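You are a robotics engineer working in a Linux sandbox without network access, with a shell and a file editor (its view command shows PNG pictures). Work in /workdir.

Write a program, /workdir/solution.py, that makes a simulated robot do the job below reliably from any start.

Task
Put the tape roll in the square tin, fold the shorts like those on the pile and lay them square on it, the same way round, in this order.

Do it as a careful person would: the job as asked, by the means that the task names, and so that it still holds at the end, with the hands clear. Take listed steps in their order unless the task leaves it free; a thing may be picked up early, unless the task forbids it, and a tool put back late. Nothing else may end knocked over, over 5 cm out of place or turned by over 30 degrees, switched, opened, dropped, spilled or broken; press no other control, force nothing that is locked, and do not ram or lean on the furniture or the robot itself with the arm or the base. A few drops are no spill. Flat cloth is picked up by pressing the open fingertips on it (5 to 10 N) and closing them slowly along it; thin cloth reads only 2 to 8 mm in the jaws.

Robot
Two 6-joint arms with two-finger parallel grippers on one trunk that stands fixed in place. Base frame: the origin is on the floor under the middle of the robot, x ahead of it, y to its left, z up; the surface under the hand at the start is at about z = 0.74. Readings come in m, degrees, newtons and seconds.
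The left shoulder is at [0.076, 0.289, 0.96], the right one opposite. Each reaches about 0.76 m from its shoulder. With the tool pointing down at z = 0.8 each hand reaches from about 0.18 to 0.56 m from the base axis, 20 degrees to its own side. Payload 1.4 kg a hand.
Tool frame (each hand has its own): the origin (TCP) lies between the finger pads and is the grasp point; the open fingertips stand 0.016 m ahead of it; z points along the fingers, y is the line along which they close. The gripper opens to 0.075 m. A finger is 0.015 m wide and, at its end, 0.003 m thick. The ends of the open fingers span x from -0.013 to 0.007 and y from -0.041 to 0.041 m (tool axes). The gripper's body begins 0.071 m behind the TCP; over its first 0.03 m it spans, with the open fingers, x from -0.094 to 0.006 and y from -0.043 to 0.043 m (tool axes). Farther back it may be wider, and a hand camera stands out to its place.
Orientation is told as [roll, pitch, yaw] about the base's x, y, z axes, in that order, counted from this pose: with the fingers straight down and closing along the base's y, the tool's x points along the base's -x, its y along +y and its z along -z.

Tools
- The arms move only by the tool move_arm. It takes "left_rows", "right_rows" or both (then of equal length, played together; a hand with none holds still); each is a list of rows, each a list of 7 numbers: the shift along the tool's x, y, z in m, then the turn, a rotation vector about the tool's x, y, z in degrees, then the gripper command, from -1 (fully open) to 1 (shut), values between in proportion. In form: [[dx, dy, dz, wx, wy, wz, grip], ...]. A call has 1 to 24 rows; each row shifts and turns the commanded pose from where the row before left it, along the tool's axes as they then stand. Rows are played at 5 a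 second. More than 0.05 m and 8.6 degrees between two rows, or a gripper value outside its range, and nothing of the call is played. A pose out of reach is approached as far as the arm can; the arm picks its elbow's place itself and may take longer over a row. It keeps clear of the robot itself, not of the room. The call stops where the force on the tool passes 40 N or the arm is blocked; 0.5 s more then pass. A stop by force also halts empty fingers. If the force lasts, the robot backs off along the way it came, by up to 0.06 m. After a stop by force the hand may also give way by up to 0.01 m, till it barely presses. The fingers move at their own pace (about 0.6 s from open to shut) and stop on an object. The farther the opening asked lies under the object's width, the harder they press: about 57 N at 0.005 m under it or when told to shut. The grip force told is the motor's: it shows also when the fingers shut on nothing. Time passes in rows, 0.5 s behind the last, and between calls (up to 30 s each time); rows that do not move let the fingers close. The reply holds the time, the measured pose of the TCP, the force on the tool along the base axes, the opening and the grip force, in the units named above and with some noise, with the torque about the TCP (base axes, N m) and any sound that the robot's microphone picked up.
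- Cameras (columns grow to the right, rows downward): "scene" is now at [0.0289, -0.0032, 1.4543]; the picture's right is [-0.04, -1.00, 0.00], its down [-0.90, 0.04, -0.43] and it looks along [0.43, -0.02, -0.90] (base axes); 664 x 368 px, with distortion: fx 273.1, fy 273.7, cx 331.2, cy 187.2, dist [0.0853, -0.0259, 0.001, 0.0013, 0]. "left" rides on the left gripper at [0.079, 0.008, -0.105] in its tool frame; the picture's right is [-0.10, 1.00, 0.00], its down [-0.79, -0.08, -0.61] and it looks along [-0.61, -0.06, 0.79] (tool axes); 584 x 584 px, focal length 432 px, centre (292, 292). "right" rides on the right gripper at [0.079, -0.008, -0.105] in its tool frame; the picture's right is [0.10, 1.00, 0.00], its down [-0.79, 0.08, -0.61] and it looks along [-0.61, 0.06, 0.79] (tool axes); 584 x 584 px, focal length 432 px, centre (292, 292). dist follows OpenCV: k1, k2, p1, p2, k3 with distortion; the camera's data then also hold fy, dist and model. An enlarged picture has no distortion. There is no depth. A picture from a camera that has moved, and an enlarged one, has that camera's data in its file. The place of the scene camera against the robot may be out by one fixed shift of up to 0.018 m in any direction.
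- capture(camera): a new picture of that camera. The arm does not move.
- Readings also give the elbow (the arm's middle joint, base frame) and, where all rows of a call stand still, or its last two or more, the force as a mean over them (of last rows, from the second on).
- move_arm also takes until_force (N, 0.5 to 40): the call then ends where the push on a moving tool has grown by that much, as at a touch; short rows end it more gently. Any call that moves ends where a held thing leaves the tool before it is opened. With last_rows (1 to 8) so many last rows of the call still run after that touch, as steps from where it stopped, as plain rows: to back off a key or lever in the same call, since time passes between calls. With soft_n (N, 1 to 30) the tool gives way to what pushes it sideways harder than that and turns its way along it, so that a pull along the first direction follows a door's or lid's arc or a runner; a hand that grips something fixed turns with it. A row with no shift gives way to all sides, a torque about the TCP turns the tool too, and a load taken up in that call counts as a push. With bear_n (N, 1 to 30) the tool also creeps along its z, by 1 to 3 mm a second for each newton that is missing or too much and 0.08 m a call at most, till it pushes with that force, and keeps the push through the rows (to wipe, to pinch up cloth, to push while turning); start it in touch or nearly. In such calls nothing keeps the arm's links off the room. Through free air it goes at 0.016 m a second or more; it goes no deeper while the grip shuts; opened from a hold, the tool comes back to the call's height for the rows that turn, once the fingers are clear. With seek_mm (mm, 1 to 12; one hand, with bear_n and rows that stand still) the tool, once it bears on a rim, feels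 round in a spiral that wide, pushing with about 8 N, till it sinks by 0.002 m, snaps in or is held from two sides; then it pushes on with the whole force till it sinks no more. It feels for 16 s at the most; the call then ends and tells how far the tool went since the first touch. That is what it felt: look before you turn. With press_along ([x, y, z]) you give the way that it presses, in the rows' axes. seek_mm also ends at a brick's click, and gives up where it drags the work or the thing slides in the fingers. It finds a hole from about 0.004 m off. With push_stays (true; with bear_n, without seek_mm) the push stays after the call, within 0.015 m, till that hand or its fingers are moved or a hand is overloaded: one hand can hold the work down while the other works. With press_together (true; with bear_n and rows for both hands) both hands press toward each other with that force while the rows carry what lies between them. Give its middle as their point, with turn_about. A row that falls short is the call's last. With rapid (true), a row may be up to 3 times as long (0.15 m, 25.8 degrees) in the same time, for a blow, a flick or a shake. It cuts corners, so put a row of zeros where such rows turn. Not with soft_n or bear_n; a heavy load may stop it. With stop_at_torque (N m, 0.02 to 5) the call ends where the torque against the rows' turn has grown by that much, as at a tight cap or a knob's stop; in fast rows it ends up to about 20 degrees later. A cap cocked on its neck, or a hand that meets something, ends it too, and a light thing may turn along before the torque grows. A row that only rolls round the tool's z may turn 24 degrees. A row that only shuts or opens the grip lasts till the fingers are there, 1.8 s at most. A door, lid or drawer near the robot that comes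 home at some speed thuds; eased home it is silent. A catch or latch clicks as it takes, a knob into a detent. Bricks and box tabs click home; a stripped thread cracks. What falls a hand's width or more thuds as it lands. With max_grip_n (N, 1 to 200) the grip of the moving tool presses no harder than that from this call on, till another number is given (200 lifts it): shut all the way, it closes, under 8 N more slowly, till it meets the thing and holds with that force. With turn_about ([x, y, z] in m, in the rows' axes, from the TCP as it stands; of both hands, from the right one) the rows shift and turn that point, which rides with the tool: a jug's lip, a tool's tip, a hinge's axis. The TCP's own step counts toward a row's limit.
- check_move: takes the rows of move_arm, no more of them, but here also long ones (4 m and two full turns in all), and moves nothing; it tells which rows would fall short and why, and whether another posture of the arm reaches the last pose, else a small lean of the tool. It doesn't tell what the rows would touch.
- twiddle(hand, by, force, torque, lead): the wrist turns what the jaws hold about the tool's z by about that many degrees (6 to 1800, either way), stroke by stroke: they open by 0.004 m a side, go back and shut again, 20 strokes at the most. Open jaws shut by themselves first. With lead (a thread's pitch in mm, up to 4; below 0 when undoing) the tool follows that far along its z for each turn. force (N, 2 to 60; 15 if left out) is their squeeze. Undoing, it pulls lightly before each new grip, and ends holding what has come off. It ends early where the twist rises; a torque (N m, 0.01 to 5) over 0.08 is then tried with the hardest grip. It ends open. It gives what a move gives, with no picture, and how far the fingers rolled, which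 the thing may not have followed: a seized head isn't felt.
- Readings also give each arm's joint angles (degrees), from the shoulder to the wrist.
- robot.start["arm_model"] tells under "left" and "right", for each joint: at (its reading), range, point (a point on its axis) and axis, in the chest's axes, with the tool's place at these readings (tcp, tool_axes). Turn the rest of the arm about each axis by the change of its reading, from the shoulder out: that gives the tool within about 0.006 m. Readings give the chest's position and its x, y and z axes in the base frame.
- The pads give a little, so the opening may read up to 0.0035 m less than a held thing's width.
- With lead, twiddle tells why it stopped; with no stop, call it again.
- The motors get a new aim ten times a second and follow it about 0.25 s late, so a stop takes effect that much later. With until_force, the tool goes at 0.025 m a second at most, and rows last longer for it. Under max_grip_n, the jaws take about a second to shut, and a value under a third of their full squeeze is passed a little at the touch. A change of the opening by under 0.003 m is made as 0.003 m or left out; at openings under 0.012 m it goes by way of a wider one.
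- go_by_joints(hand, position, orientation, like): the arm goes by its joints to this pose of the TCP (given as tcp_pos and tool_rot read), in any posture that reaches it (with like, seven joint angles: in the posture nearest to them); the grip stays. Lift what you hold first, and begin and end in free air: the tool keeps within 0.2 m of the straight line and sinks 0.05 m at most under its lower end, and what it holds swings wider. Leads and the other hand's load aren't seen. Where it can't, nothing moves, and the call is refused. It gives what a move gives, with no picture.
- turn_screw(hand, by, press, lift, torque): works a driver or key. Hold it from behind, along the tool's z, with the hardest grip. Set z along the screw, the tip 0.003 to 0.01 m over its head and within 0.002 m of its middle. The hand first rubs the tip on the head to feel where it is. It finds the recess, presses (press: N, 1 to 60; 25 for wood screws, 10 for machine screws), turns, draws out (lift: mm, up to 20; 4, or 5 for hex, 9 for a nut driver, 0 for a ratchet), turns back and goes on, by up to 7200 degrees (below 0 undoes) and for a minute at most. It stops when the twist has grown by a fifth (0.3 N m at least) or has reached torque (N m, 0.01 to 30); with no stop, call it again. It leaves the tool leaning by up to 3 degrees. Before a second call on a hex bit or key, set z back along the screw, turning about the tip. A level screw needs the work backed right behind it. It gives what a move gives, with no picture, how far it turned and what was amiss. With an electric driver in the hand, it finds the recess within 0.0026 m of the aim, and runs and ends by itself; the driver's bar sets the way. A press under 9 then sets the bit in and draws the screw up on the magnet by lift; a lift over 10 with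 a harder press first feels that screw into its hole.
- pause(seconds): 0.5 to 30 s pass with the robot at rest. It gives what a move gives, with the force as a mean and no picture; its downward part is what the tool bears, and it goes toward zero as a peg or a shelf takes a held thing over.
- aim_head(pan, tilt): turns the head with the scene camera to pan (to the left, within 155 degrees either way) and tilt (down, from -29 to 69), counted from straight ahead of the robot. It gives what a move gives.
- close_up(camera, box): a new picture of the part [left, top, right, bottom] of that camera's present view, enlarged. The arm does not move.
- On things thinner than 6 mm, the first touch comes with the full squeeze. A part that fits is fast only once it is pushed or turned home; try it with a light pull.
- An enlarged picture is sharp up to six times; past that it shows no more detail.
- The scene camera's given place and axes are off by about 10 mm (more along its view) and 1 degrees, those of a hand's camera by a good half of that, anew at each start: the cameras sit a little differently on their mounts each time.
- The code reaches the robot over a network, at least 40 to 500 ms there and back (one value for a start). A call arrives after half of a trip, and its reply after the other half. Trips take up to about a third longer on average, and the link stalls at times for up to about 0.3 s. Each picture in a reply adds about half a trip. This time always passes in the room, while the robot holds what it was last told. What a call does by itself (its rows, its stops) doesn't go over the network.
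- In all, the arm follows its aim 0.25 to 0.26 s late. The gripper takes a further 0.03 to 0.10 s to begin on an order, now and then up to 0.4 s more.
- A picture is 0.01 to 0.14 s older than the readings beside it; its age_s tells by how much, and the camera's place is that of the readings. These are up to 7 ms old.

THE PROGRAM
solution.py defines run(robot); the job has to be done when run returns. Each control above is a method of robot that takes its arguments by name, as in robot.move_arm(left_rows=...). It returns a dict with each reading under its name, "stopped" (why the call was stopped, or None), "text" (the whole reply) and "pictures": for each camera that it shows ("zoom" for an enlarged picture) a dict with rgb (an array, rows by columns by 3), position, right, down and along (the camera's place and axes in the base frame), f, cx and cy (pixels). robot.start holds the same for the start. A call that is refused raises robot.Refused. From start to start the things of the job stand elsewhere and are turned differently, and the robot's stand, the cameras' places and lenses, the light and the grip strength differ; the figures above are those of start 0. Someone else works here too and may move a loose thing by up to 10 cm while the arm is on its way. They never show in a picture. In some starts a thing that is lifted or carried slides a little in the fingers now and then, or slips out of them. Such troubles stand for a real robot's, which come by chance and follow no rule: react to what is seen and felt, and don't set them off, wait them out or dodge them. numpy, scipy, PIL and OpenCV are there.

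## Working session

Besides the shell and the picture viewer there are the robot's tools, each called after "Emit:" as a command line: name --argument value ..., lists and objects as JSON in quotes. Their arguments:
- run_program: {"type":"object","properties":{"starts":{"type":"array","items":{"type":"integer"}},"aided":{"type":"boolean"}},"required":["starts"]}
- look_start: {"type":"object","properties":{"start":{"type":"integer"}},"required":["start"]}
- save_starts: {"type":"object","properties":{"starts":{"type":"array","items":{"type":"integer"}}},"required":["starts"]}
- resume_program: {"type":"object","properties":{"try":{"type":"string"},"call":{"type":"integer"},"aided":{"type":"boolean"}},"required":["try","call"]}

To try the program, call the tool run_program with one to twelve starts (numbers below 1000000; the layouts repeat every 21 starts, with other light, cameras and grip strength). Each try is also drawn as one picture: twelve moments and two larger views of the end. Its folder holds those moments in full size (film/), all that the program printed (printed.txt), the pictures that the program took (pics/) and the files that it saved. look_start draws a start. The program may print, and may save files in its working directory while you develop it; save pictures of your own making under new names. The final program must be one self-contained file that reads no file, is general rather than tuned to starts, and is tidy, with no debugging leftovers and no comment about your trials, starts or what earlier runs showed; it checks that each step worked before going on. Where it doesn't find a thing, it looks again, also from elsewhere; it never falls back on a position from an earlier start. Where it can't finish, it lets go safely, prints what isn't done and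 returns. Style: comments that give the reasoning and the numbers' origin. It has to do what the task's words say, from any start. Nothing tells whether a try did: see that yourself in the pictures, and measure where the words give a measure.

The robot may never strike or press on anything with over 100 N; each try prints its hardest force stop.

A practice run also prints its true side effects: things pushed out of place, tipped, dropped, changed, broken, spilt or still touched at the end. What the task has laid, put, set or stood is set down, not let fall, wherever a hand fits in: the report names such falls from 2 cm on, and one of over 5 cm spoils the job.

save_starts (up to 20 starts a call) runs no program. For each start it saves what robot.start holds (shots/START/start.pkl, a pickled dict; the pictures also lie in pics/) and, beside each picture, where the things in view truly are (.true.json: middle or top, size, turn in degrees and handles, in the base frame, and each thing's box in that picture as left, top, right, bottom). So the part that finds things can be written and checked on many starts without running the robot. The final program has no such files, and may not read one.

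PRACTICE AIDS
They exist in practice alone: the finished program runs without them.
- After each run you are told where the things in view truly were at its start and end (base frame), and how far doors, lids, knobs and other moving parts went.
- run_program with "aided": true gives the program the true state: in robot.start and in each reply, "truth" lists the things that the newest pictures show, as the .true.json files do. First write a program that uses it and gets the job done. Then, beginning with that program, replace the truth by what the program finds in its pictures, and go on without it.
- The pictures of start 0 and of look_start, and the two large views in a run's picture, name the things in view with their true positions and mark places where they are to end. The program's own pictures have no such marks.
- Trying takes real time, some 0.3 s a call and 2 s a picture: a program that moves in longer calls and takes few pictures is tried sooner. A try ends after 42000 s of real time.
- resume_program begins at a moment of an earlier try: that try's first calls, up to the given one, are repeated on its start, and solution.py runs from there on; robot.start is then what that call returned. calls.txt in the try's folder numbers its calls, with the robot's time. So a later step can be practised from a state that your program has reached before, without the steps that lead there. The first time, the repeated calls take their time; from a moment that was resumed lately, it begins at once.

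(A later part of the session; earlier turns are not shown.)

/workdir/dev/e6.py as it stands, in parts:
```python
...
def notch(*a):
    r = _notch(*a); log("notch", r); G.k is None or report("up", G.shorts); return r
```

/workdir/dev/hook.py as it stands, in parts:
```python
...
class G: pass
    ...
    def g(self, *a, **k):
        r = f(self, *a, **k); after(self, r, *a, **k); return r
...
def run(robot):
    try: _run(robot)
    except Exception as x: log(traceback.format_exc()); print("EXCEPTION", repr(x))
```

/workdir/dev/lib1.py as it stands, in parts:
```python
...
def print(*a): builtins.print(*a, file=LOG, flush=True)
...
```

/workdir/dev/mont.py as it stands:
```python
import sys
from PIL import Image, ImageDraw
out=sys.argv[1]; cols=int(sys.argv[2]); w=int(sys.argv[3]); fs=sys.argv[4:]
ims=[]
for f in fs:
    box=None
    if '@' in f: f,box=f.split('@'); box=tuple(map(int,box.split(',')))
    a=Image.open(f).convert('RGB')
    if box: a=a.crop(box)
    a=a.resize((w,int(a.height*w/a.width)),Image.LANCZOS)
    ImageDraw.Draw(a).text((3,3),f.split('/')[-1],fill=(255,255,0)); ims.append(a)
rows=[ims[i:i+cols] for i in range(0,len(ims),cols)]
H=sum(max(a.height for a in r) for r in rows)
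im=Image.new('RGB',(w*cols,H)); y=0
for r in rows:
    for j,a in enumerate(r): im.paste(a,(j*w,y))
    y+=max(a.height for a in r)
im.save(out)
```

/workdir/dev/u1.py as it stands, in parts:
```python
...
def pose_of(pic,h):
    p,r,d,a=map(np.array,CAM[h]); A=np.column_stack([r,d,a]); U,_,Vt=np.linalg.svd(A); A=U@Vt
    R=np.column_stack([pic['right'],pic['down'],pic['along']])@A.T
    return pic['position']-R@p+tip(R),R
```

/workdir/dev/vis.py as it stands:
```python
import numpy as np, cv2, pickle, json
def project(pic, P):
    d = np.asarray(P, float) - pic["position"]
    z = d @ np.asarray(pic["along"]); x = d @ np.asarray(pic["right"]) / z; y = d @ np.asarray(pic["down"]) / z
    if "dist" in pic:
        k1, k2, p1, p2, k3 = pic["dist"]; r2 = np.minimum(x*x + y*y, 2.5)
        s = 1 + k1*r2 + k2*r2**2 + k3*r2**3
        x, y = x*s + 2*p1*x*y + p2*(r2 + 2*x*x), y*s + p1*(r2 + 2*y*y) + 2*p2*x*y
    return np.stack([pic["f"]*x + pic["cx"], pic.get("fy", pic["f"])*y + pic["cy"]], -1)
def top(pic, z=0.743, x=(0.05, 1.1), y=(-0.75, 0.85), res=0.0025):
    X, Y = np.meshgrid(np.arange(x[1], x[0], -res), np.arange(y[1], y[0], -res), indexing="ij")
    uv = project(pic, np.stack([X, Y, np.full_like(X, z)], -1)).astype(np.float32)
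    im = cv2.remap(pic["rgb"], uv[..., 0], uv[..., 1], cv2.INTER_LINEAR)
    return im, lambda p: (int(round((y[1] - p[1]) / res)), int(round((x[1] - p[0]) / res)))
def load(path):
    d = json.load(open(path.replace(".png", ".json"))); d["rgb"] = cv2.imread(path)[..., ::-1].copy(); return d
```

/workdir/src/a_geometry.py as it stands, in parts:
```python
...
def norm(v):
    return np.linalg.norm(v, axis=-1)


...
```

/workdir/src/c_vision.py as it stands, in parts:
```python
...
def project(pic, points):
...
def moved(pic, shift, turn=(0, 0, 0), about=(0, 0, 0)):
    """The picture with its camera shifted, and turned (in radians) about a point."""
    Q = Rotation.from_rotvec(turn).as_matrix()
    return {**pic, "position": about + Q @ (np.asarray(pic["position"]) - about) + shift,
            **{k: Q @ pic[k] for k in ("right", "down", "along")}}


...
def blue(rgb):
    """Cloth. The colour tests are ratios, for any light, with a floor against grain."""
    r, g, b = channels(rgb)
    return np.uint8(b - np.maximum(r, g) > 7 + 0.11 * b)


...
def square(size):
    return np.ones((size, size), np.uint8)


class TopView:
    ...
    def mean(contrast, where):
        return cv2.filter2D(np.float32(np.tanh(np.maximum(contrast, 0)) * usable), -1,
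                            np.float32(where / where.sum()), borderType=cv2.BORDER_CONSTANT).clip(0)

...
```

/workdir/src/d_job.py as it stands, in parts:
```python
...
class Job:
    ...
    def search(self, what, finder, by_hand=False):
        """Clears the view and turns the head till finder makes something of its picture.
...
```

```bash
cd /workdir && cat > dev/thr.py <<'E'
import glob,sys,re,numpy as np
R=[]
for d in sorted(glob.glob(f'runs/{sys.argv[1]}_start*')):
    log=open(d+'/log.txt').read(); L=int(log.split()[1])
    for n,b in enumerate(log.split('variant')[1:]):
        m=re.search(r'\nmid (.*?) top',b)
        if not m: continue
        v={n:np.array([float(x),float(y),float(z)]) for n,x,y,z in re.findall(r'(\w+)\(([-\d.]+),([-\d.]+),([-\d.]+)',m.group(1))}
        h=np.array(eval(re.search(r'hands (.*)',b).group(1).replace(' ',',')))/10
        w=b.split(); t=re.search(r'rapid (\d+) (.*)',b)
        R.append(dict(s=int(d.split('start')[1]),L=L,n=n,name=w[0],most=float(w[1]),far=float(w[2]),extra=float(t.group(2))-0.2*int(t.group(1))-0.5,h=h,**v))
if __name__=='__main__':
  S=sorted({(r['L'],r['s']) for r in R}); names=sorted({r['name'] for r in R})
  for title,f in (('waist-hand',lambda r:(r['N'][0]+r['WR'][0])/2-r['h'][:,0].mean()),('hem-hand',lambda r:r['HR'][0]-r['h'][1,0])):
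    print(title,' '.join(f'{L}/{s}'.rjust(6) for L,s in S))
    for nm in names:
        print(nm.ljust(len(title)),' '.join(','.join('%.0f'%f(r) for r in R if r['s']==s and r['name']==nm).rjust(6) for L,s in S),' | %.1f %.1f %.1f'%tuple(np.percentile([f(r) for r in R if r['name']==nm],[15,50,85])))
  print('extra',' '.join('%.2f/%.2f'%(min(r['extra'] for r in R if r['s']==s),np.median([r['extra'] for r in R if r['s']==s])) for L,s in S))
E
python dev/thr.py 033; grep -v "locate (" runs/033_start196/log.txt | cut -c1-160; grep -B3 -A5 "stop" runs/033_start195/log.txt | cut -c1-200 | tail -30
```

```text
waist-hand  0/189  4/172  4/193  6/174  6/195  8/197 12/180 12/201 12/222 19/187 19/208
A           19,20  18,23  21,24  19,20  21,23  23,24  15,21  18,22  13,20  21,22  21,20  | 18.2 20.6 22.7
B           20,21  22,22  23,24  20,18  23,14  22,22  19,20  21,20  18,20  21,21  22,20  | 19.4 21.1 22.1
C           22,22  22,23  24,24  22,23  24,22  24,24  22,22  22,24  19,22  22,23  21,23  | 21.7 22.2 23.9
D           22,22  22,23  23,24  23,23  25,24  24,24  22,22  22,24  22,22  23,23  22,23  | 21.8 22.7 24.1
E                  21,20  23,14                23,24  16,21  19,21  14,20  22,21  21,22  | 16.9 20.7 22.4
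F           21,15  22,23  22,14   13,9  11,13  16,23  18,21  12,22  18,21  21,21  22,20  | 13.0 20.6 21.9
G           22,22  22,22  23,24  23,23  24,25  24,24  21,22  19,24  22,21  23,23  22,23  | 21.8 22.8 23.8
H           21,22  22,23  24,24  22,23  25,25  24,24  21,22  21,24  19,22  22,22  22,24  | 21.5 22.4 24.1
I           19,20  21,22  22,23  20,17  15,15  22,21  14,20  18,21  16,20  20,21  21,22  | 16.3 20.4 21.8
J           22,22  22,23  24,24  22,23  23,22  24,24  22,22  22,24  22,22  22,23  22,24  | 22.1 22.4 23.8
K                  20,21  20,22                21,23   8,20   5,20   7,18  20,19  20,16  | 10.3 19.8 21.2
L           22,21  22,22  24,23  21,23  24,25  24,24  22,21   4,23  20,21  22,22  22,23  | 21.1 22.3 23.8
hem-hand  0/189  4/172  4/193  6/174  6/195  8/197 12/180 12/201 12/222 19/187 19/208
A         10,15  11,15  12,15   9,11  20,10  16,18  11,16  11,16   6,16  12,14   12,9  | 10.3 12.2 16.3
B         12,15  14,15  13,14  10,11    5,0  16,16  14,16  13,16  12,16  14,14   13,9  | 10.3 13.7 15.7
C         15,15  14,15  14,14  11,12    4,3  17,18  16,17  15,17  12,17  14,14  13,13  | 11.6 14.4 16.8
D         12,15  15,16  14,15  12,13    9,2  17,18  17,17  14,17  16,17  15,15  13,13  | 12.6 14.7 16.8
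E                14,14  14,14                16,17  10,15  12,14   7,15  14,13  12,11  | 11.2 13.8 15.1
F         13,14  14,15  14,14  10,11   -4,0  16,17  12,15   4,16  11,16  14,13  14,12  | 10.5 13.6 15.5
G         14,15  15,15  15,16  12,13    5,3  17,18  14,17  11,16  16,16  15,15  12,14  | 12.1 15.1 16.4
H         13,14  14,15  15,14  12,13    5,2  17,18  14,16  11,16  12,17  14,15  12,13  | 11.5 13.9 16.5
I         10,13  13,14  13,14   8,10    0,2  15,15   7,14  10,15  10,15  12,13  11,10  | 8.7 12.4 14.8
J         14,15  14,15  15,14  12,13    0,0  18,18  15,17  14,15  16,16  14,15  14,14  | 12.7 14.5 16.0
K                13,14  10,13                14,17   4,14  -0,13   2,13  13,11    9,7  | 5.0 12.8 14.1
L         13,15  13,16  12,15   8,13  25,25  18,18  16,18   0,17  13,17  15,15  13,13  | 12.7 14.9 17.6
extra 0.20/0.30 0.10/0.20 0.40/0.50 0.20/0.30 0.10/0.20 0.30/0.40 0.10/0.30 0.10/0.20 0.20/0.45 0.10/0.15 0.20/0.30
pile 7 0.5724 -0.0148 10.9577
  mount 8 [-1.3  0.9 -0.5] {'l': '(-5,-2,1)', 'r': '(-2,4,4)'}
  sight l(5,-6,-2)(0,-0,-2)
  sight l(3,11,3)(1,-1,-2)
  pinch l w=1.9 d=(2,1,-0) r=[0 0 0]
folded HL(0.1,-29.0,2.7) HR(0.3,-31.8,0.2) WR(47.9,-19.4,0.6) WL(47.0,-17.7,1.6) N(47.5,0.0,1.2) top 0.769 0.51 w (750,750)
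  sight l(4,1,-2)(1,-0,-0) r(9,-14,-1)(-3,-4,0)
  sight l(4,12,-4)(1,-1,-2) r(12,2,1)(2,-3,3)
  pinch l w=4.8 d=(13,-1,1) r=[-3  5  1] r w=4.5 d=(1,7,-12) r=[ 2 10  1]
  pinch r w=4.2 d=(1,5,-11) r=[ 2 10  1]
  pinch r w=4.6 d=(5,-4,-10) r=[1 6 0]
  pinch r w=4.6 d=(3,9,-9) r=[2 9 1]
  withdraw 131 the fingers don't get hold of both legs
    locate None
  withdraw 160 the hand cameras don't show the cloth where the scene camera saw it
    locate None
    locate None
  withdraw 188 the hand cameras don't show the cloth where the scene camera saw it
  sight l(11,17,-7)(3,2,2)
    locate (-1,2,-0)
  sight l(0,-8,-4)(-0,0,1)
    stop 37.1 stopped in row 16 (left hand): the held thing left the tool; the comma
  pinch l w=6.0 d=(2,-12,6) r=[-3 -1  1]
folded HL(1.8,-31.5,1.7) HR(0.2,-32.0,0.2) WR(48.0,-19.7,0.5) WL(48.4,-16.3,1.2) N(47.7,0.2,0.5) top 0.767 0.52 w (748,750)
    locate (-17,-10,21)
    locate (-16,4,0)
    locate (-16,-15,19)
--
    locate (-3,-11,10)
  sight l(1,10,-11)(0,6,1) r(8,0,-6)(0,-2,2)
  pinch l w=7.6 d=(15,-4,9) r=[-4  6  1] r w=3.2 d=(1,-1,1) r=[ 0  8 -1]
    stop 97.3 stopped in row 3 (right hand): the force on the tool passed its limit 
  PLAY failed 97.3 stopped in row 3 (right hand): the force on the tool passed its limit at 48 N (the readings are from after the stop); the commanded pose is now the measured one []
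  pinch r w=4.2 d=(6,1,17) r=[ 1  1 -1]
    stop 114.7 stopped in row 2 (right hand): the force on the tool passed its limit 
  PLAY failed 114.7 stopped in row 2 (right hand): the force on the tool passed its limit at 53 N (the readings are from after the stop); the commanded pose is now the measured one []
  pinch r w=4.2 d=(-6,-7,17) r=[ 0  5 -1]
variant F 0.09 0.09
    rapid 4 1.5
hands (107,-32,51) (94,-226,54)
mid HL(17.9,-27.0,3.5) HR(5.4,-10.5,3.4) WR(14.9,-9.7,3.3) WL(31.6,-13.4,0.6) N(26.3,2.9,0.1) top 0.85 0.26 w (56,40)
```

```bash
cd /workdir && ls runs/033_start196/pics | grep png | tr '\n' ' '; echo; ls runs/033_start195/pics | grep png | head -40| tr '\n' ' '; echo; sed -n '50,85p' runs/033_start195/calls.txt | tr '\n' '|'; cat dev/pin.py
```

```text
000_left.png 000_right.png 000_scene.png 004_scene.png 007_left.png 008_right.png 011_scene.png 014_left.png 018_left.png 031_scene.png 032_zoom.png 033_scene.png 036_left.png 037_right.png 041_right.png 046_left.png 047_right.png 056_right.png 064_right.png 072_right.png 080_right.png 092_scene.png 095_left.png 096_right.png 100_left.png 101_right.png 104_left.png 108_left.png 111_left.png 114_left.png 121_scene.png 124_left.png 125_right.png 128_left.png 132_left.png 135_left.png 138_left.png 142_left.png 
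000_left.png 000_right.png 000_scene.png 005_scene.png 008_left.png 009_right.png 012_scene.png 015_left.png 019_left.png 023_left.png 038_scene.png 039_zoom.png 040_scene.png 044_left.png 045_right.png 048_left.png 049_right.png 054_left.png 056_right.png 059_left.png 068_right.png 076_right.png 083_right.png 089_zoom.png 094_zoom.png 099_zoom.png 104_zoom.png 109_zoom.png 114_zoom.png 118_zoom.png 123_zoom.png 128_zoom.png 132_zoom.png 137_zoom.png 141_zoom.png 146_zoom.png 150_zoom.png 155_zoom.png 159_zoom.png 164_zoom.png 
50 82.3 s move_arm|51 87.9 s move_arm|52 89.1 s move_arm|53 90.4 s move_arm|54 90.5 s capture|55 91.8 s move_arm|56 96.2 s move_arm|57 97.3 s move_arm|58 103.0 s move_arm|59 104.2 s move_arm|60 104.3 s capture|61 105.6 s move_arm|62 113.7 s move_arm|63 114.7 s move_arm|64 116.1 s move_arm|65 117.4 s move_arm|66 117.5 s capture|67 123.2 s move_arm|68 124.2 s move_arm|69 125.3 s pause|70 126.8 s move_arm|71 126.9 s close_up|72 131.3 s move_arm|73 132.4 s pause|74 134.2 s move_arm|75 134.4 s close_up|76 138.8 s move_arm|77 139.9 s pause|78 141.8 s move_arm|79 141.9 s close_up|80 146.3 s move_arm|81 147.4 s pause|82 148.8 s move_arm|83 149.2 s close_up|84 153.6 s move_arm|85 154.7 s pause|import re,glob,sys
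rows=[]
for run in sys.argv[1:]:
  for d in sorted(glob.glob(f'runs/{run}_start*')):
    n={'l':0,'r':0}; seen=False
    for l in open(d+'/log.txt'):
        if ' r w=' in l: seen=True
        if 'pinch' in l and seen:
            for h,w,dd,r,F in re.findall(r'([lr]) w=([\d.]+) d=\((.*?)\) r=\[(.*?)\] F=\[(.*?)\]',l):
                n[h]+=1; F=[int(x) for x in F.split()]; rows.append((h,n[h],int(dd.split(',')[0]),d.split('start')[1],float(w),F[2],F[4],F[0]))
last=None
for r in sorted(rows):
    if r[:2]!=last: print('\n',*r[:2],end=': '); last=r[:2]
    print(f"[{r[3]} d{r[2]} w{r[4]} F{r[5]} T{r[6]} fx{r[7]}]",end=' ')
```

```bash
cd /workdir && a=runs/033_start196/pics; b=runs/033_start195/pics; python dev/mont.py m1.png 4 450 $a/032_zoom.png $a/047_right.png $a/056_right.png $a/064_right.png $a/072_right.png $a/080_right.png $a/092_scene.png $a/104_left.png $b/039_zoom.png $b/068_right.png $b/076_right.png $b/083_right.png; grep -n "locate\|sight\|withdraw" runs/033_start196/log.txt | tail -26 | cut -d: -f2 | tr -s ' ' | tr '\n' '|'
```

```text
 sight l(3,11,3)(1,-1,-2)| locate (-7,-0,-5)| locate (-11,14,-6)| locate (-11,13,-4)| sight l(4,1,-2)(1,-0,-0) r(9,-14,-1)(-3,-4,0)| locate (-6,-13,1)| locate (-12,-1,-5)| sight l(4,12,-4)(1,-1,-2) r(12,2,1)(2,-3,3)| withdraw 131 the fingers don't get hold of both legs| locate (-24,5,-0)| locate (-13,10,-2)| locate (-3,1,-6)| locate (-12,14,-4)| locate (-33,2,-4)| locate (2,2,-7)| locate None| locate (-49,-1,-3)| withdraw 160 the hand cameras don't show the cloth where the scene camera saw it| locate (-29,2,-3)| locate (-13,9,-1)| locate (-0,4,-6)| locate (-40,-0,-7)| locate (1,2,-9)| locate None| locate None| withdraw 188 the hand cameras don't show the cloth where the scene camera saw it|
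```

View /workdir/m1.png

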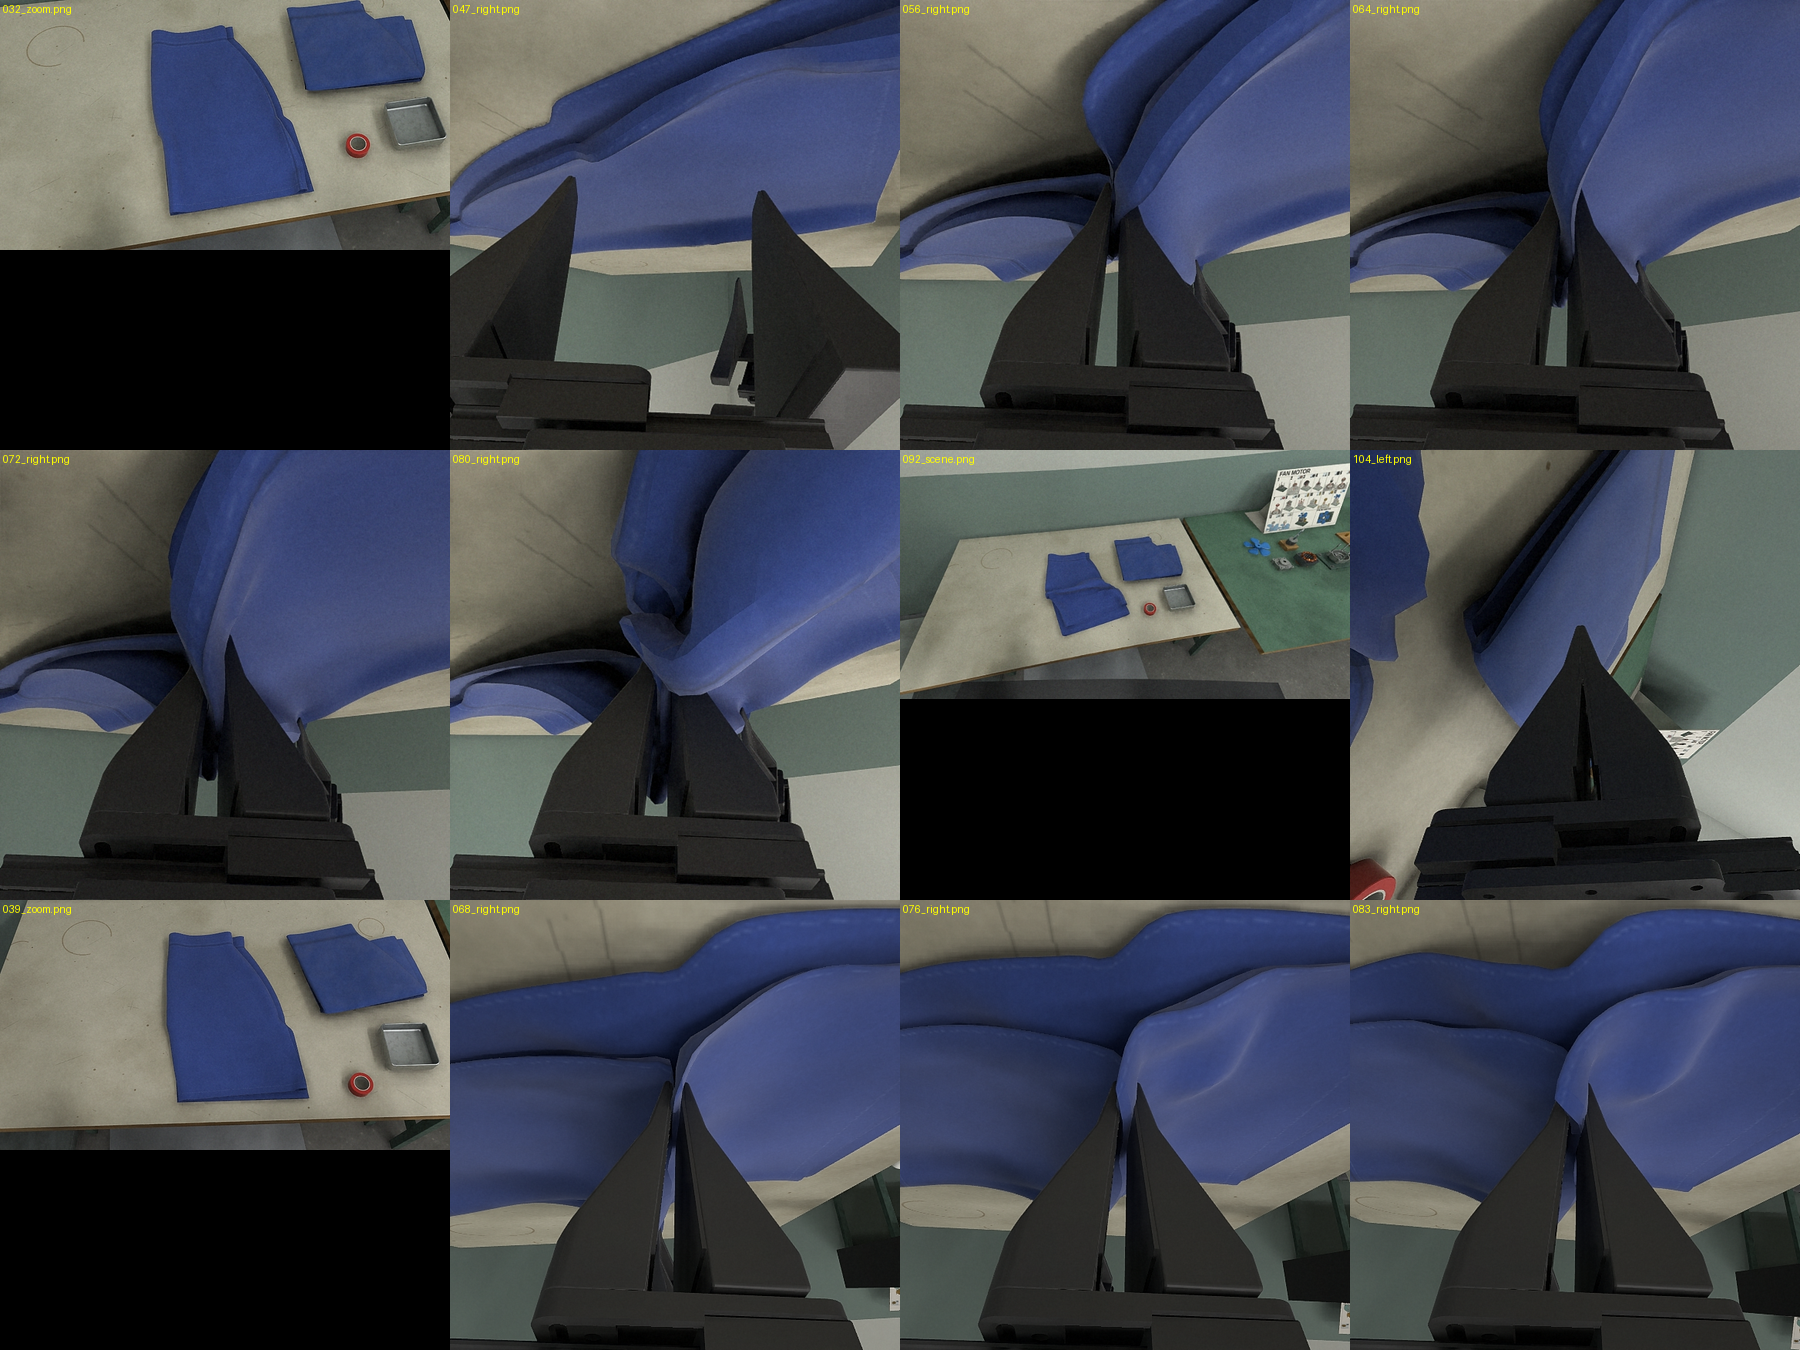

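```bash
cd /workdir && cat dev/n1.py | cut -c1-250; cat dev/u1.py | cut -c1-200; cat dev/mont.py; ls runs | sed 's/_.*//' | uniq -c | tr -s ' ' | tr '\n' ' '; cat runs/033_start196/pics/056_right.json
```

```text
exec(open('/workdir/dev/u1.py').read())
for d in sorted(glob.glob('runs/02[4-7]_*')):
    print(d,[(f[-9:-4],notch(load(f),pose_of(load(f),f.split('_')[-1][:-4])[0])) for f in sorted(glob.glob(d+'/pics/*_[lr]*.png'))])
import sys; sys.path.insert(0,'/workdir/dev')
import glob
exec(''.join(open(f).read() for f in sorted(glob.glob('/workdir/src/[a-z]_*.py'))))
from vis import load
import json
CAM={'left':([0.079,0.008,-0.105],[-0.10,1,0],[-0.79,-0.08,-0.61],[-0.61,-0.06,0.79]),'right':([0.079,-0.008,-0.105],[0.10,1,0],[-0.79,0.08,-0.61],[-0.61,0.06,0.79])}
def pose_of(pic,h):
    p,r,d,a=map(np.array,CAM[h]); A=np.column_stack([r,d,a]); U,_,Vt=np.linalg.svd(A); A=U@Vt
    R=np.column_stack([pic['right'],pic['down'],pic['along']])@A.T
    return pic['position']-R@p+tip(R),R
import sys
from PIL import Image, ImageDraw
out=sys.argv[1]; cols=int(sys.argv[2]); w=int(sys.argv[3]); fs=sys.argv[4:]
ims=[]
for f in fs:
    box=None
    if '@' in f: f,box=f.split('@'); box=tuple(map(int,box.split(',')))
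    a=Image.open(f).convert('RGB')
    if box: a=a.crop(box)
    a=a.resize((w,int(a.height*w/a.width)),Image.LANCZOS)
    ImageDraw.Draw(a).text((3,3),f.split('/')[-1],fill=(255,255,0)); ims.append(a)
rows=[ims[i:i+cols] for i in range(0,len(ims),cols)]
H=sum(max(a.height for a in r) for r in rows)
im=Image.new('RGB',(w*cols,H)); y=0
for r in rows:
    for j,a in enumerate(r): im.paste(a,(j*w,y))
    y+=max(a.height for a in r)
im.save(out)
 1 002  10 003  1 004  1 005  1 006  1 007  1 008  1 009  1 010  4 011  12 012  12 013  12 014  1 015  2 016  2 017  8 018  8 019  1 020  12 021  12 022  12 023  1 024  1 025  1 026  1 027  1 028  12 029  12 030  12 031  12 032  12 033 {"position": [0.5108, -0.0483, 0.8137], "right": [-0.9939, 0.1006, 0.0466], "down": [0.0654, 0.1923, 0.9791], "along": [0.0895, 0.9761, -0.1977], "f": 432.0, "cx": 292.0, "cy": 292.0, "age_s": 0.038}
```

```bash
cd /workdir && cat > dev/n2.py <<'E'
exec(open('/workdir/dev/u1.py').read())
import re,pickle
F=[]
for d in sorted(glob.glob('runs/02[4-9]_*')+glob.glob('runs/03[013-9]_*')):
    fs=sorted(glob.glob(d+'/pics/*.png'))
    for i,f in enumerate(fs):
        if not f.endswith('right.png') or f[-13:-10]=='000': continue
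        pic=load(f); p,R=pose_of(pic,'right')
        if not(0.765<p[2]<0.82 and abs(R[0,1])>0.6 and R[2,2]<-0.7 and R[1,2]>0.25): continue
        c,r=project(pic,p).astype(int)
        if pic['rgb'][r+110:r+150,c-45:c+45].max(-1).mean()>75 or blue(pic['rgb']).mean()<0.15: continue
        if blue(pic['rgb'])[r+110:r+150,c-45:c+45].mean()>0.5: continue
        F.append(f)
pickle.dump(F,open('dev/lifts.pkl','wb')); print(len(F))
ims=[]
for i,f in enumerate(F):
    pic=load(f); p,R=pose_of(pic,'right'); im=cv2.resize(pic['rgb'][:380,:,::-1].copy(),(200,130),interpolation=cv2.INTER_AREA)
    cv2.putText(im,f"{i}:{f.split('/')[1][1:3]}/{f.split('/')[1][9:]} {notch(pic,p):.0f}",(2,124),0,0.45,(0,255,255)); ims.append(im)
ims+=[0*im]*(-len(ims)%9); cv2.imwrite('m1.png',np.vstack([np.hstack(ims[i:i+9]) for i in range(0,len(ims),9)]))
E
python dev/n2.py
```

```text
71
```

View /workdir/m1.png

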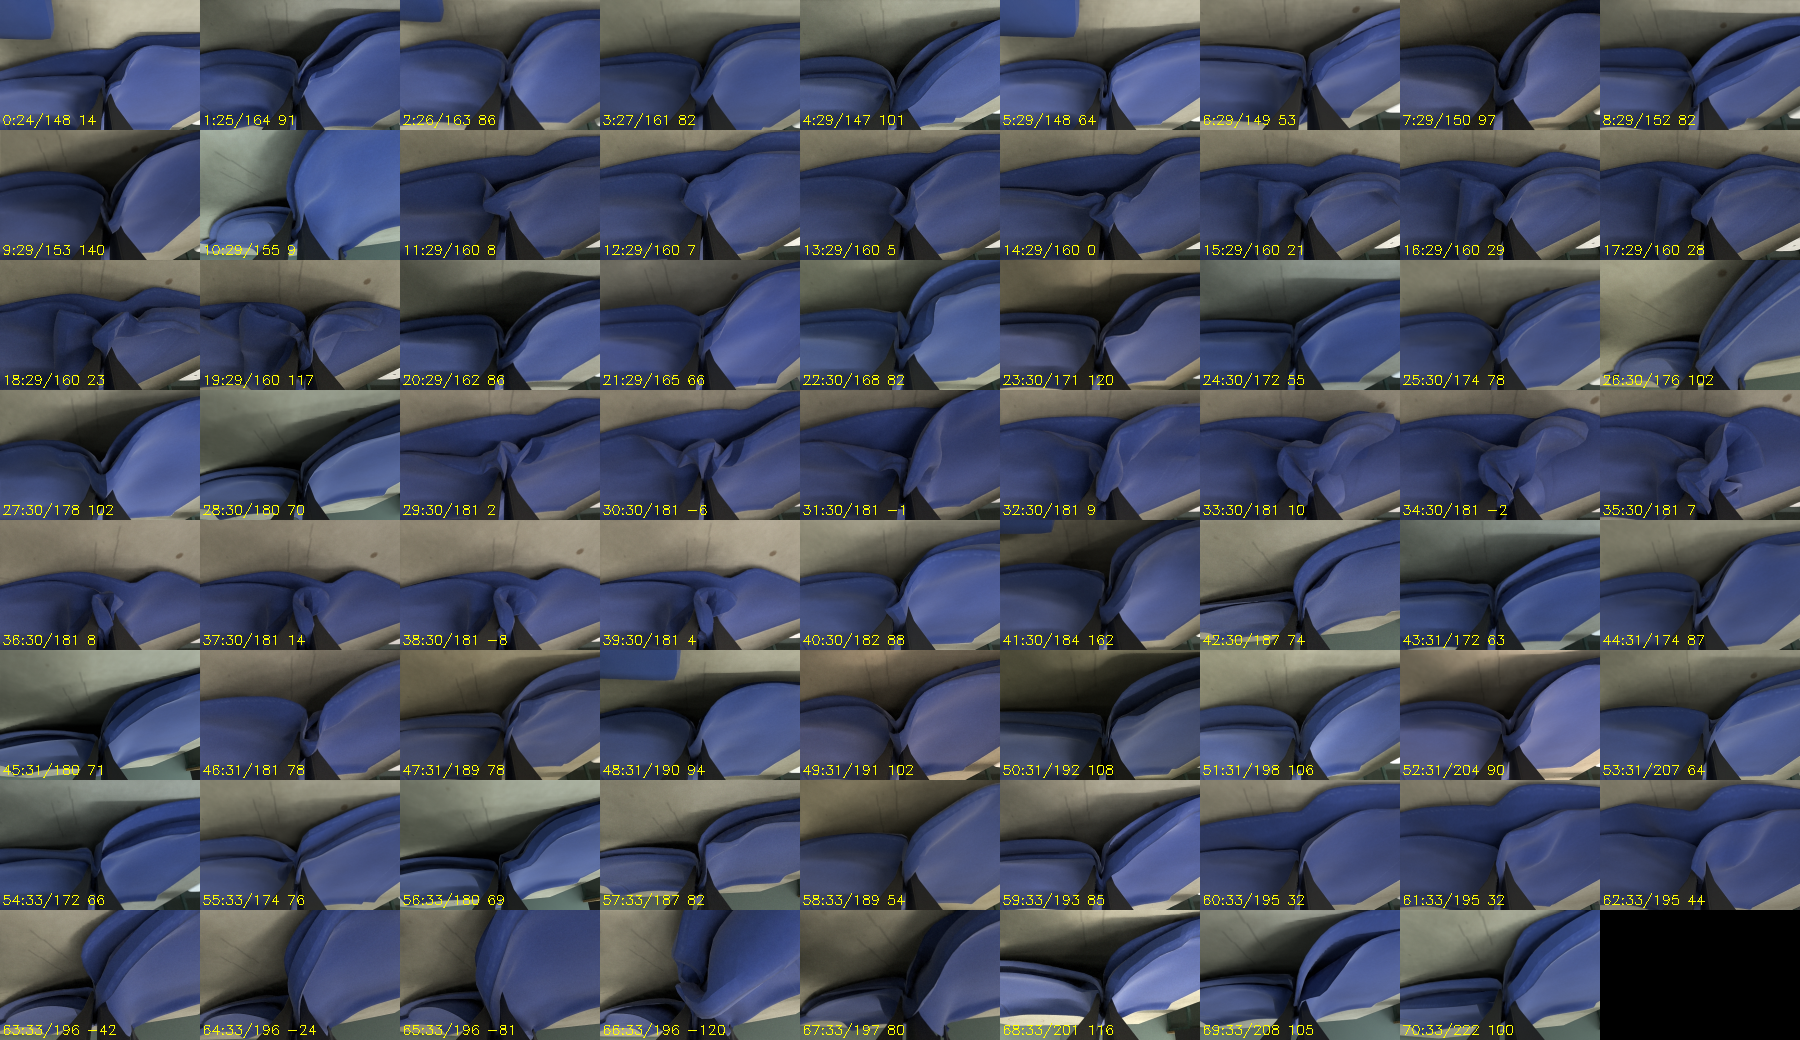

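```bash
cd /workdir && cat > dev/n3.py <<'E'
exec(open('/workdir/dev/u1.py').read())
import pickle
F=pickle.load(open('dev/lifts.pkl','rb')); miss={0,*range(11,19),*range(29,40),60,61,62}
def fringe(pic, point):
    column, row = project(pic, point).astype(int)
    cloth = cv2.morphologyEx(cv2.medianBlur(blue(pic["rgb"]), 7), cv2.MORPH_CLOSE, square(11))[:row - 10]
    patches = cv2.connectedComponents(1 - cloth)[1]
    bare = np.argwhere(np.isin(patches, patches[0]) & (patches > 0))
    return norm(bare - [row, column]).min(initial=row)
v=[]
for i,f in enumerate(F):
    pic=load(f); p,R=pose_of(pic,'right')
    try: m=np.array(eval(eval(re.search(r"mount .*?(\{.*\})",open(f.split('/pics')[0]+'/log.txt').read()).group(1))['r']))/1000
    except Exception: m=np.zeros(3)
    pic=moved(pic,R@m); v.append((round(fringe(pic,p)),round(notch(pic,p)),i))
print('held',sorted(x for x in v if x[2] not in miss)); print('miss',sorted(x for x in v if x[2] in miss))
E
python dev/n3.py | sed 's/), (/ | /g'
```

```text
held [(11, 92, 45 | 11, 113, 19 | 11, 128, 23 | 11, 130, 50 | 11, 150, 9 | 11, 158, 41 | 13, 118, 68 | 17, -23, 63 | 20, 102, 70 | 24, 72, 28 | 26, 73, 56 | 26, 105, 51 | 28, 12, 64 | 28, 93, 48 | 30, 102, 26 | 31, 98, 4 | 33, 81, 47 | 34, 82, 57 | 34, 110, 10 | 35, 102, 69 | 36, 85, 59 | 41, 82, 3 | 43, 88, 40 | 44, 62, 54 | 44, 81, 46 | 45, 67, 5 | 46, 70, 53 | 46, 102, 49 | 47, 75, 55 | 47, 88, 20 | 47, 91, 1 | 48, 73, 42 | 48, 86, 67 | 50, 59, 43 | 50, 95, 52 | 52, 78, 25 | 53, 84, 44 | 55, -120, 66 | 55, 58, 6 | 55, 102, 27 | 57, -61, 65 | 58, 50, 24 | 58, 80, 8 | 63, 98, 7 | 64, 58, 58 | 68, 82, 22 | 72, 86, 2 | 83, 67, 21)]
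miss [(74, 20, 37 | 76, 12, 36 | 89, 10, 39 | 90, -3, 38 | 96, 14, 0 | 122, 26, 18 | 128, 31, 17 | 130, 21, 15 | 131, 30, 16 | 147, 32, 60 | 153, 44, 62 | 156, 16, 33 | 159, 10, 11 | 162, 14, 32 | 163, 2, 14 | 167, 32, 61 | 168, 3, 29 | 168, 8, 13 | 171, 0, 34 | 171, 11, 35 | 175, 10, 12 | 179, -6, 30 | 187, 1, 31)]
```

```bash
cd /workdir && python - <<'E'
import sys; sys.argv=['','033']; sys.path.insert(0,'dev')
from thr import *
for L,s in sorted({(r['L'],r['s']) for r in R}):
  for most in sorted({r['most'] for r in R if r['s']==s}):
    Q=[r for r in R if r['s']==s and r['most']==most and r['name'] in 'CDGHJ']
    f=lambda g:'%5.1f±%.1f'%(np.mean([g(r) for r in Q]),np.std([g(r) for r in Q]))
    print(L,s,Q[0]['far'],'hands',np.mean([r['h'] for r in Q],0).round(1).tolist(),'N',f(lambda r:r['N'][0]),'WR',f(lambda r:r['WR'][0]),'c',f(lambda r:(r['N'][1]+r['WR'][1])/2+9.5),'HL',f(lambda r:r['HL'][1]),'HR',f(lambda r:r['HR'][1]),f(lambda r:r['HR'][0]))
import glob
fs=[]
for s in (189,174,180,201,208,193):
    z=sorted(glob.glob(f'runs/033_start{s}/pics/*zoom.png'))[1:]
    fs+=[z[r['n']]+'@150,60,560,330' for r in sorted(R,key=lambda r:r['most']) if r['s']==s and r['name']=='D']
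import subprocess; subprocess.run(['python','dev/mont.py','m1.png','4','450']+[f.split('@')[0] for f in fs])
from PIL import Image; print(Image.open(z[0]).size)
E
```

```text
0 189 0.07 hands [[8.2, -3.0, 5.1], [6.9, -21.9, 5.3]] N  29.6±0.6 WR  29.6±0.4 c   1.0±0.5 HL -24.4±0.6 HR -28.1±0.5  21.5±0.4
0 189 0.09 hands [[9.9, -3.1, 5.0], [8.9, -21.9, 5.2]] N  31.2±0.7 WR  31.0±0.4 c   0.6±1.0 HL -25.3±0.8 HR -27.8±0.7  22.3±0.7
4 172 0.035 hands [[4.3, -3.2, 4.9], [3.7, -23.9, 5.8]] N  26.7±0.2 WR  26.5±0.7 c  -1.0±1.1 HL -26.2±0.4 HR -29.9±0.5  18.8±0.3
4 172 0.07 hands [[8.0, -3.4, 4.6], [6.7, -23.7, 5.8]] N  30.3±0.2 WR  29.1±0.1 c  -1.2±0.5 HL -26.8±0.4 HR -30.1±0.3  21.3±0.3
4 193 0.035 hands [[4.4, -2.6, 5.0], [3.7, -23.3, 6.2]] N  28.7±0.4 WR  27.9±0.5 c  -2.7±0.7 HL -26.5±0.4 HR -28.9±0.2  18.4±0.7
4 193 0.07 hands [[8.2, -2.8, 4.5], [6.7, -23.1, 5.5]] N  32.2±0.5 WR  30.3±1.0 c  -3.2±1.5 HL -26.4±0.6 HR -29.1±0.5  21.3±0.5
6 174 0.07 hands [[8.1, -2.9, 5.2], [7.2, -22.8, 5.3]] N  30.2±0.2 WR  31.2±0.2 c   1.1±0.8 HL -22.7±0.2 HR -28.5±0.4  20.0±0.7
6 174 0.09 hands [[10.6, -2.9, 5.4], [9.5, -23.0, 5.1]] N  32.0±0.5 WR  32.9±0.4 c   1.1±1.0 HL -23.6±0.7 HR -29.7±0.9  21.4±0.7
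6 195 0.07 hands [[8.3, -3.3, 4.6], [7.5, -22.9, 5.1]] N  30.1±0.2 WR  33.1±2.7 c   8.8±0.9 HL -25.9±0.5 HR  -6.6±1.0   9.5±0.8
6 195 0.09 hands [[10.5, -3.1, 4.6], [9.2, -22.9, 4.8]] N  32.4±0.7 WR  35.5±1.3 c   7.1±1.3 HL -24.9±0.8 HR  -7.1±2.1  13.9±2.7
8 197 0.035 hands [[4.6, -2.8, 5.1], [3.6, -22.0, 5.3]] N  28.4±0.2 WR  28.0±0.1 c  -1.2±0.3 HL -20.7±0.2 HR -27.0±0.2  21.8±0.3
8 197 0.07 hands [[8.1, -2.8, 4.8], [7.1, -21.9, 4.9]] N  32.0±0.3 WR  30.7±0.3 c  -1.1±0.4 HL -21.0±1.3 HR -26.3±0.4  24.2±0.4
12 180 0.035 hands [[4.5, -3.3, 5.1], [3.9, -23.1, 5.4]] N  26.2±0.2 WR  26.5±0.6 c  -0.0±0.8 HL -28.3±0.5 HR -26.1±0.5  20.9±0.5
12 180 0.06 hands [[7.3, -3.0, 4.8], [6.3, -22.9, 5.5]] N  29.0±0.6 WR  27.8±0.7 c  -1.4±1.1 HL -28.7±0.7 HR -27.2±1.1  21.5±1.1
12 201 0.035 hands [[4.8, -3.4, 5.0], [3.5, -22.7, 5.7]] N  28.1±0.5 WR  27.7±0.5 c  -1.2±1.2 HL -26.0±0.8 HR -26.9±0.7  19.7±0.9
12 201 0.06 hands [[7.4, -3.2, 5.5], [6.3, -23.0, 5.6]] N  29.0±0.9 WR  27.5±1.3 c  -1.6±0.8 HL -27.6±0.6 HR -28.1±0.5  19.3±1.5
12 222 0.035 hands [[4.7, -3.0, 5.4], [3.5, -23.1, 5.1]] N  25.8±0.7 WR  26.0±0.2 c  -0.1±0.7 HL -28.8±0.3 HR -28.9±0.3  20.1±0.3
12 222 0.06 hands [[7.3, -3.2, 4.3], [6.0, -23.2, 5.1]] N  28.5±1.0 WR  26.5±1.6 c  -1.5±0.7 HL -28.2±1.2 HR -28.5±0.8  20.2±1.4
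19 187 0.035 hands [[4.4, -2.6, 5.0], [3.6, -22.0, 5.1]] N  26.2±0.2 WR  27.0±0.2 c   0.7±0.7 HL -26.1±0.4 HR -28.5±0.3  18.4±0.5
19 187 0.07 hands [[8.3, -2.8, 5.4], [7.0, -22.1, 4.9]] N  30.1±0.4 WR  29.6±0.4 c   1.3±0.6 HL -26.5±0.5 HR -28.7±0.2  21.5±0.4
19 208 0.035 hands [[4.4, -3.4, 5.1], [3.4, -23.4, 5.2]] N  27.4±0.5 WR  27.2±0.4 c  -1.0±0.4 HL -27.3±0.2 HR -29.1±0.4  16.7±0.4
19 208 0.07 hands [[8.1, -3.5, 5.1], [7.3, -23.3, 5.0]] N  29.4±0.7 WR  30.0±0.5 c   0.5±1.2 HL -27.0±0.7 HR -28.8±0.8  20.0±0.6
(664, 370)
```

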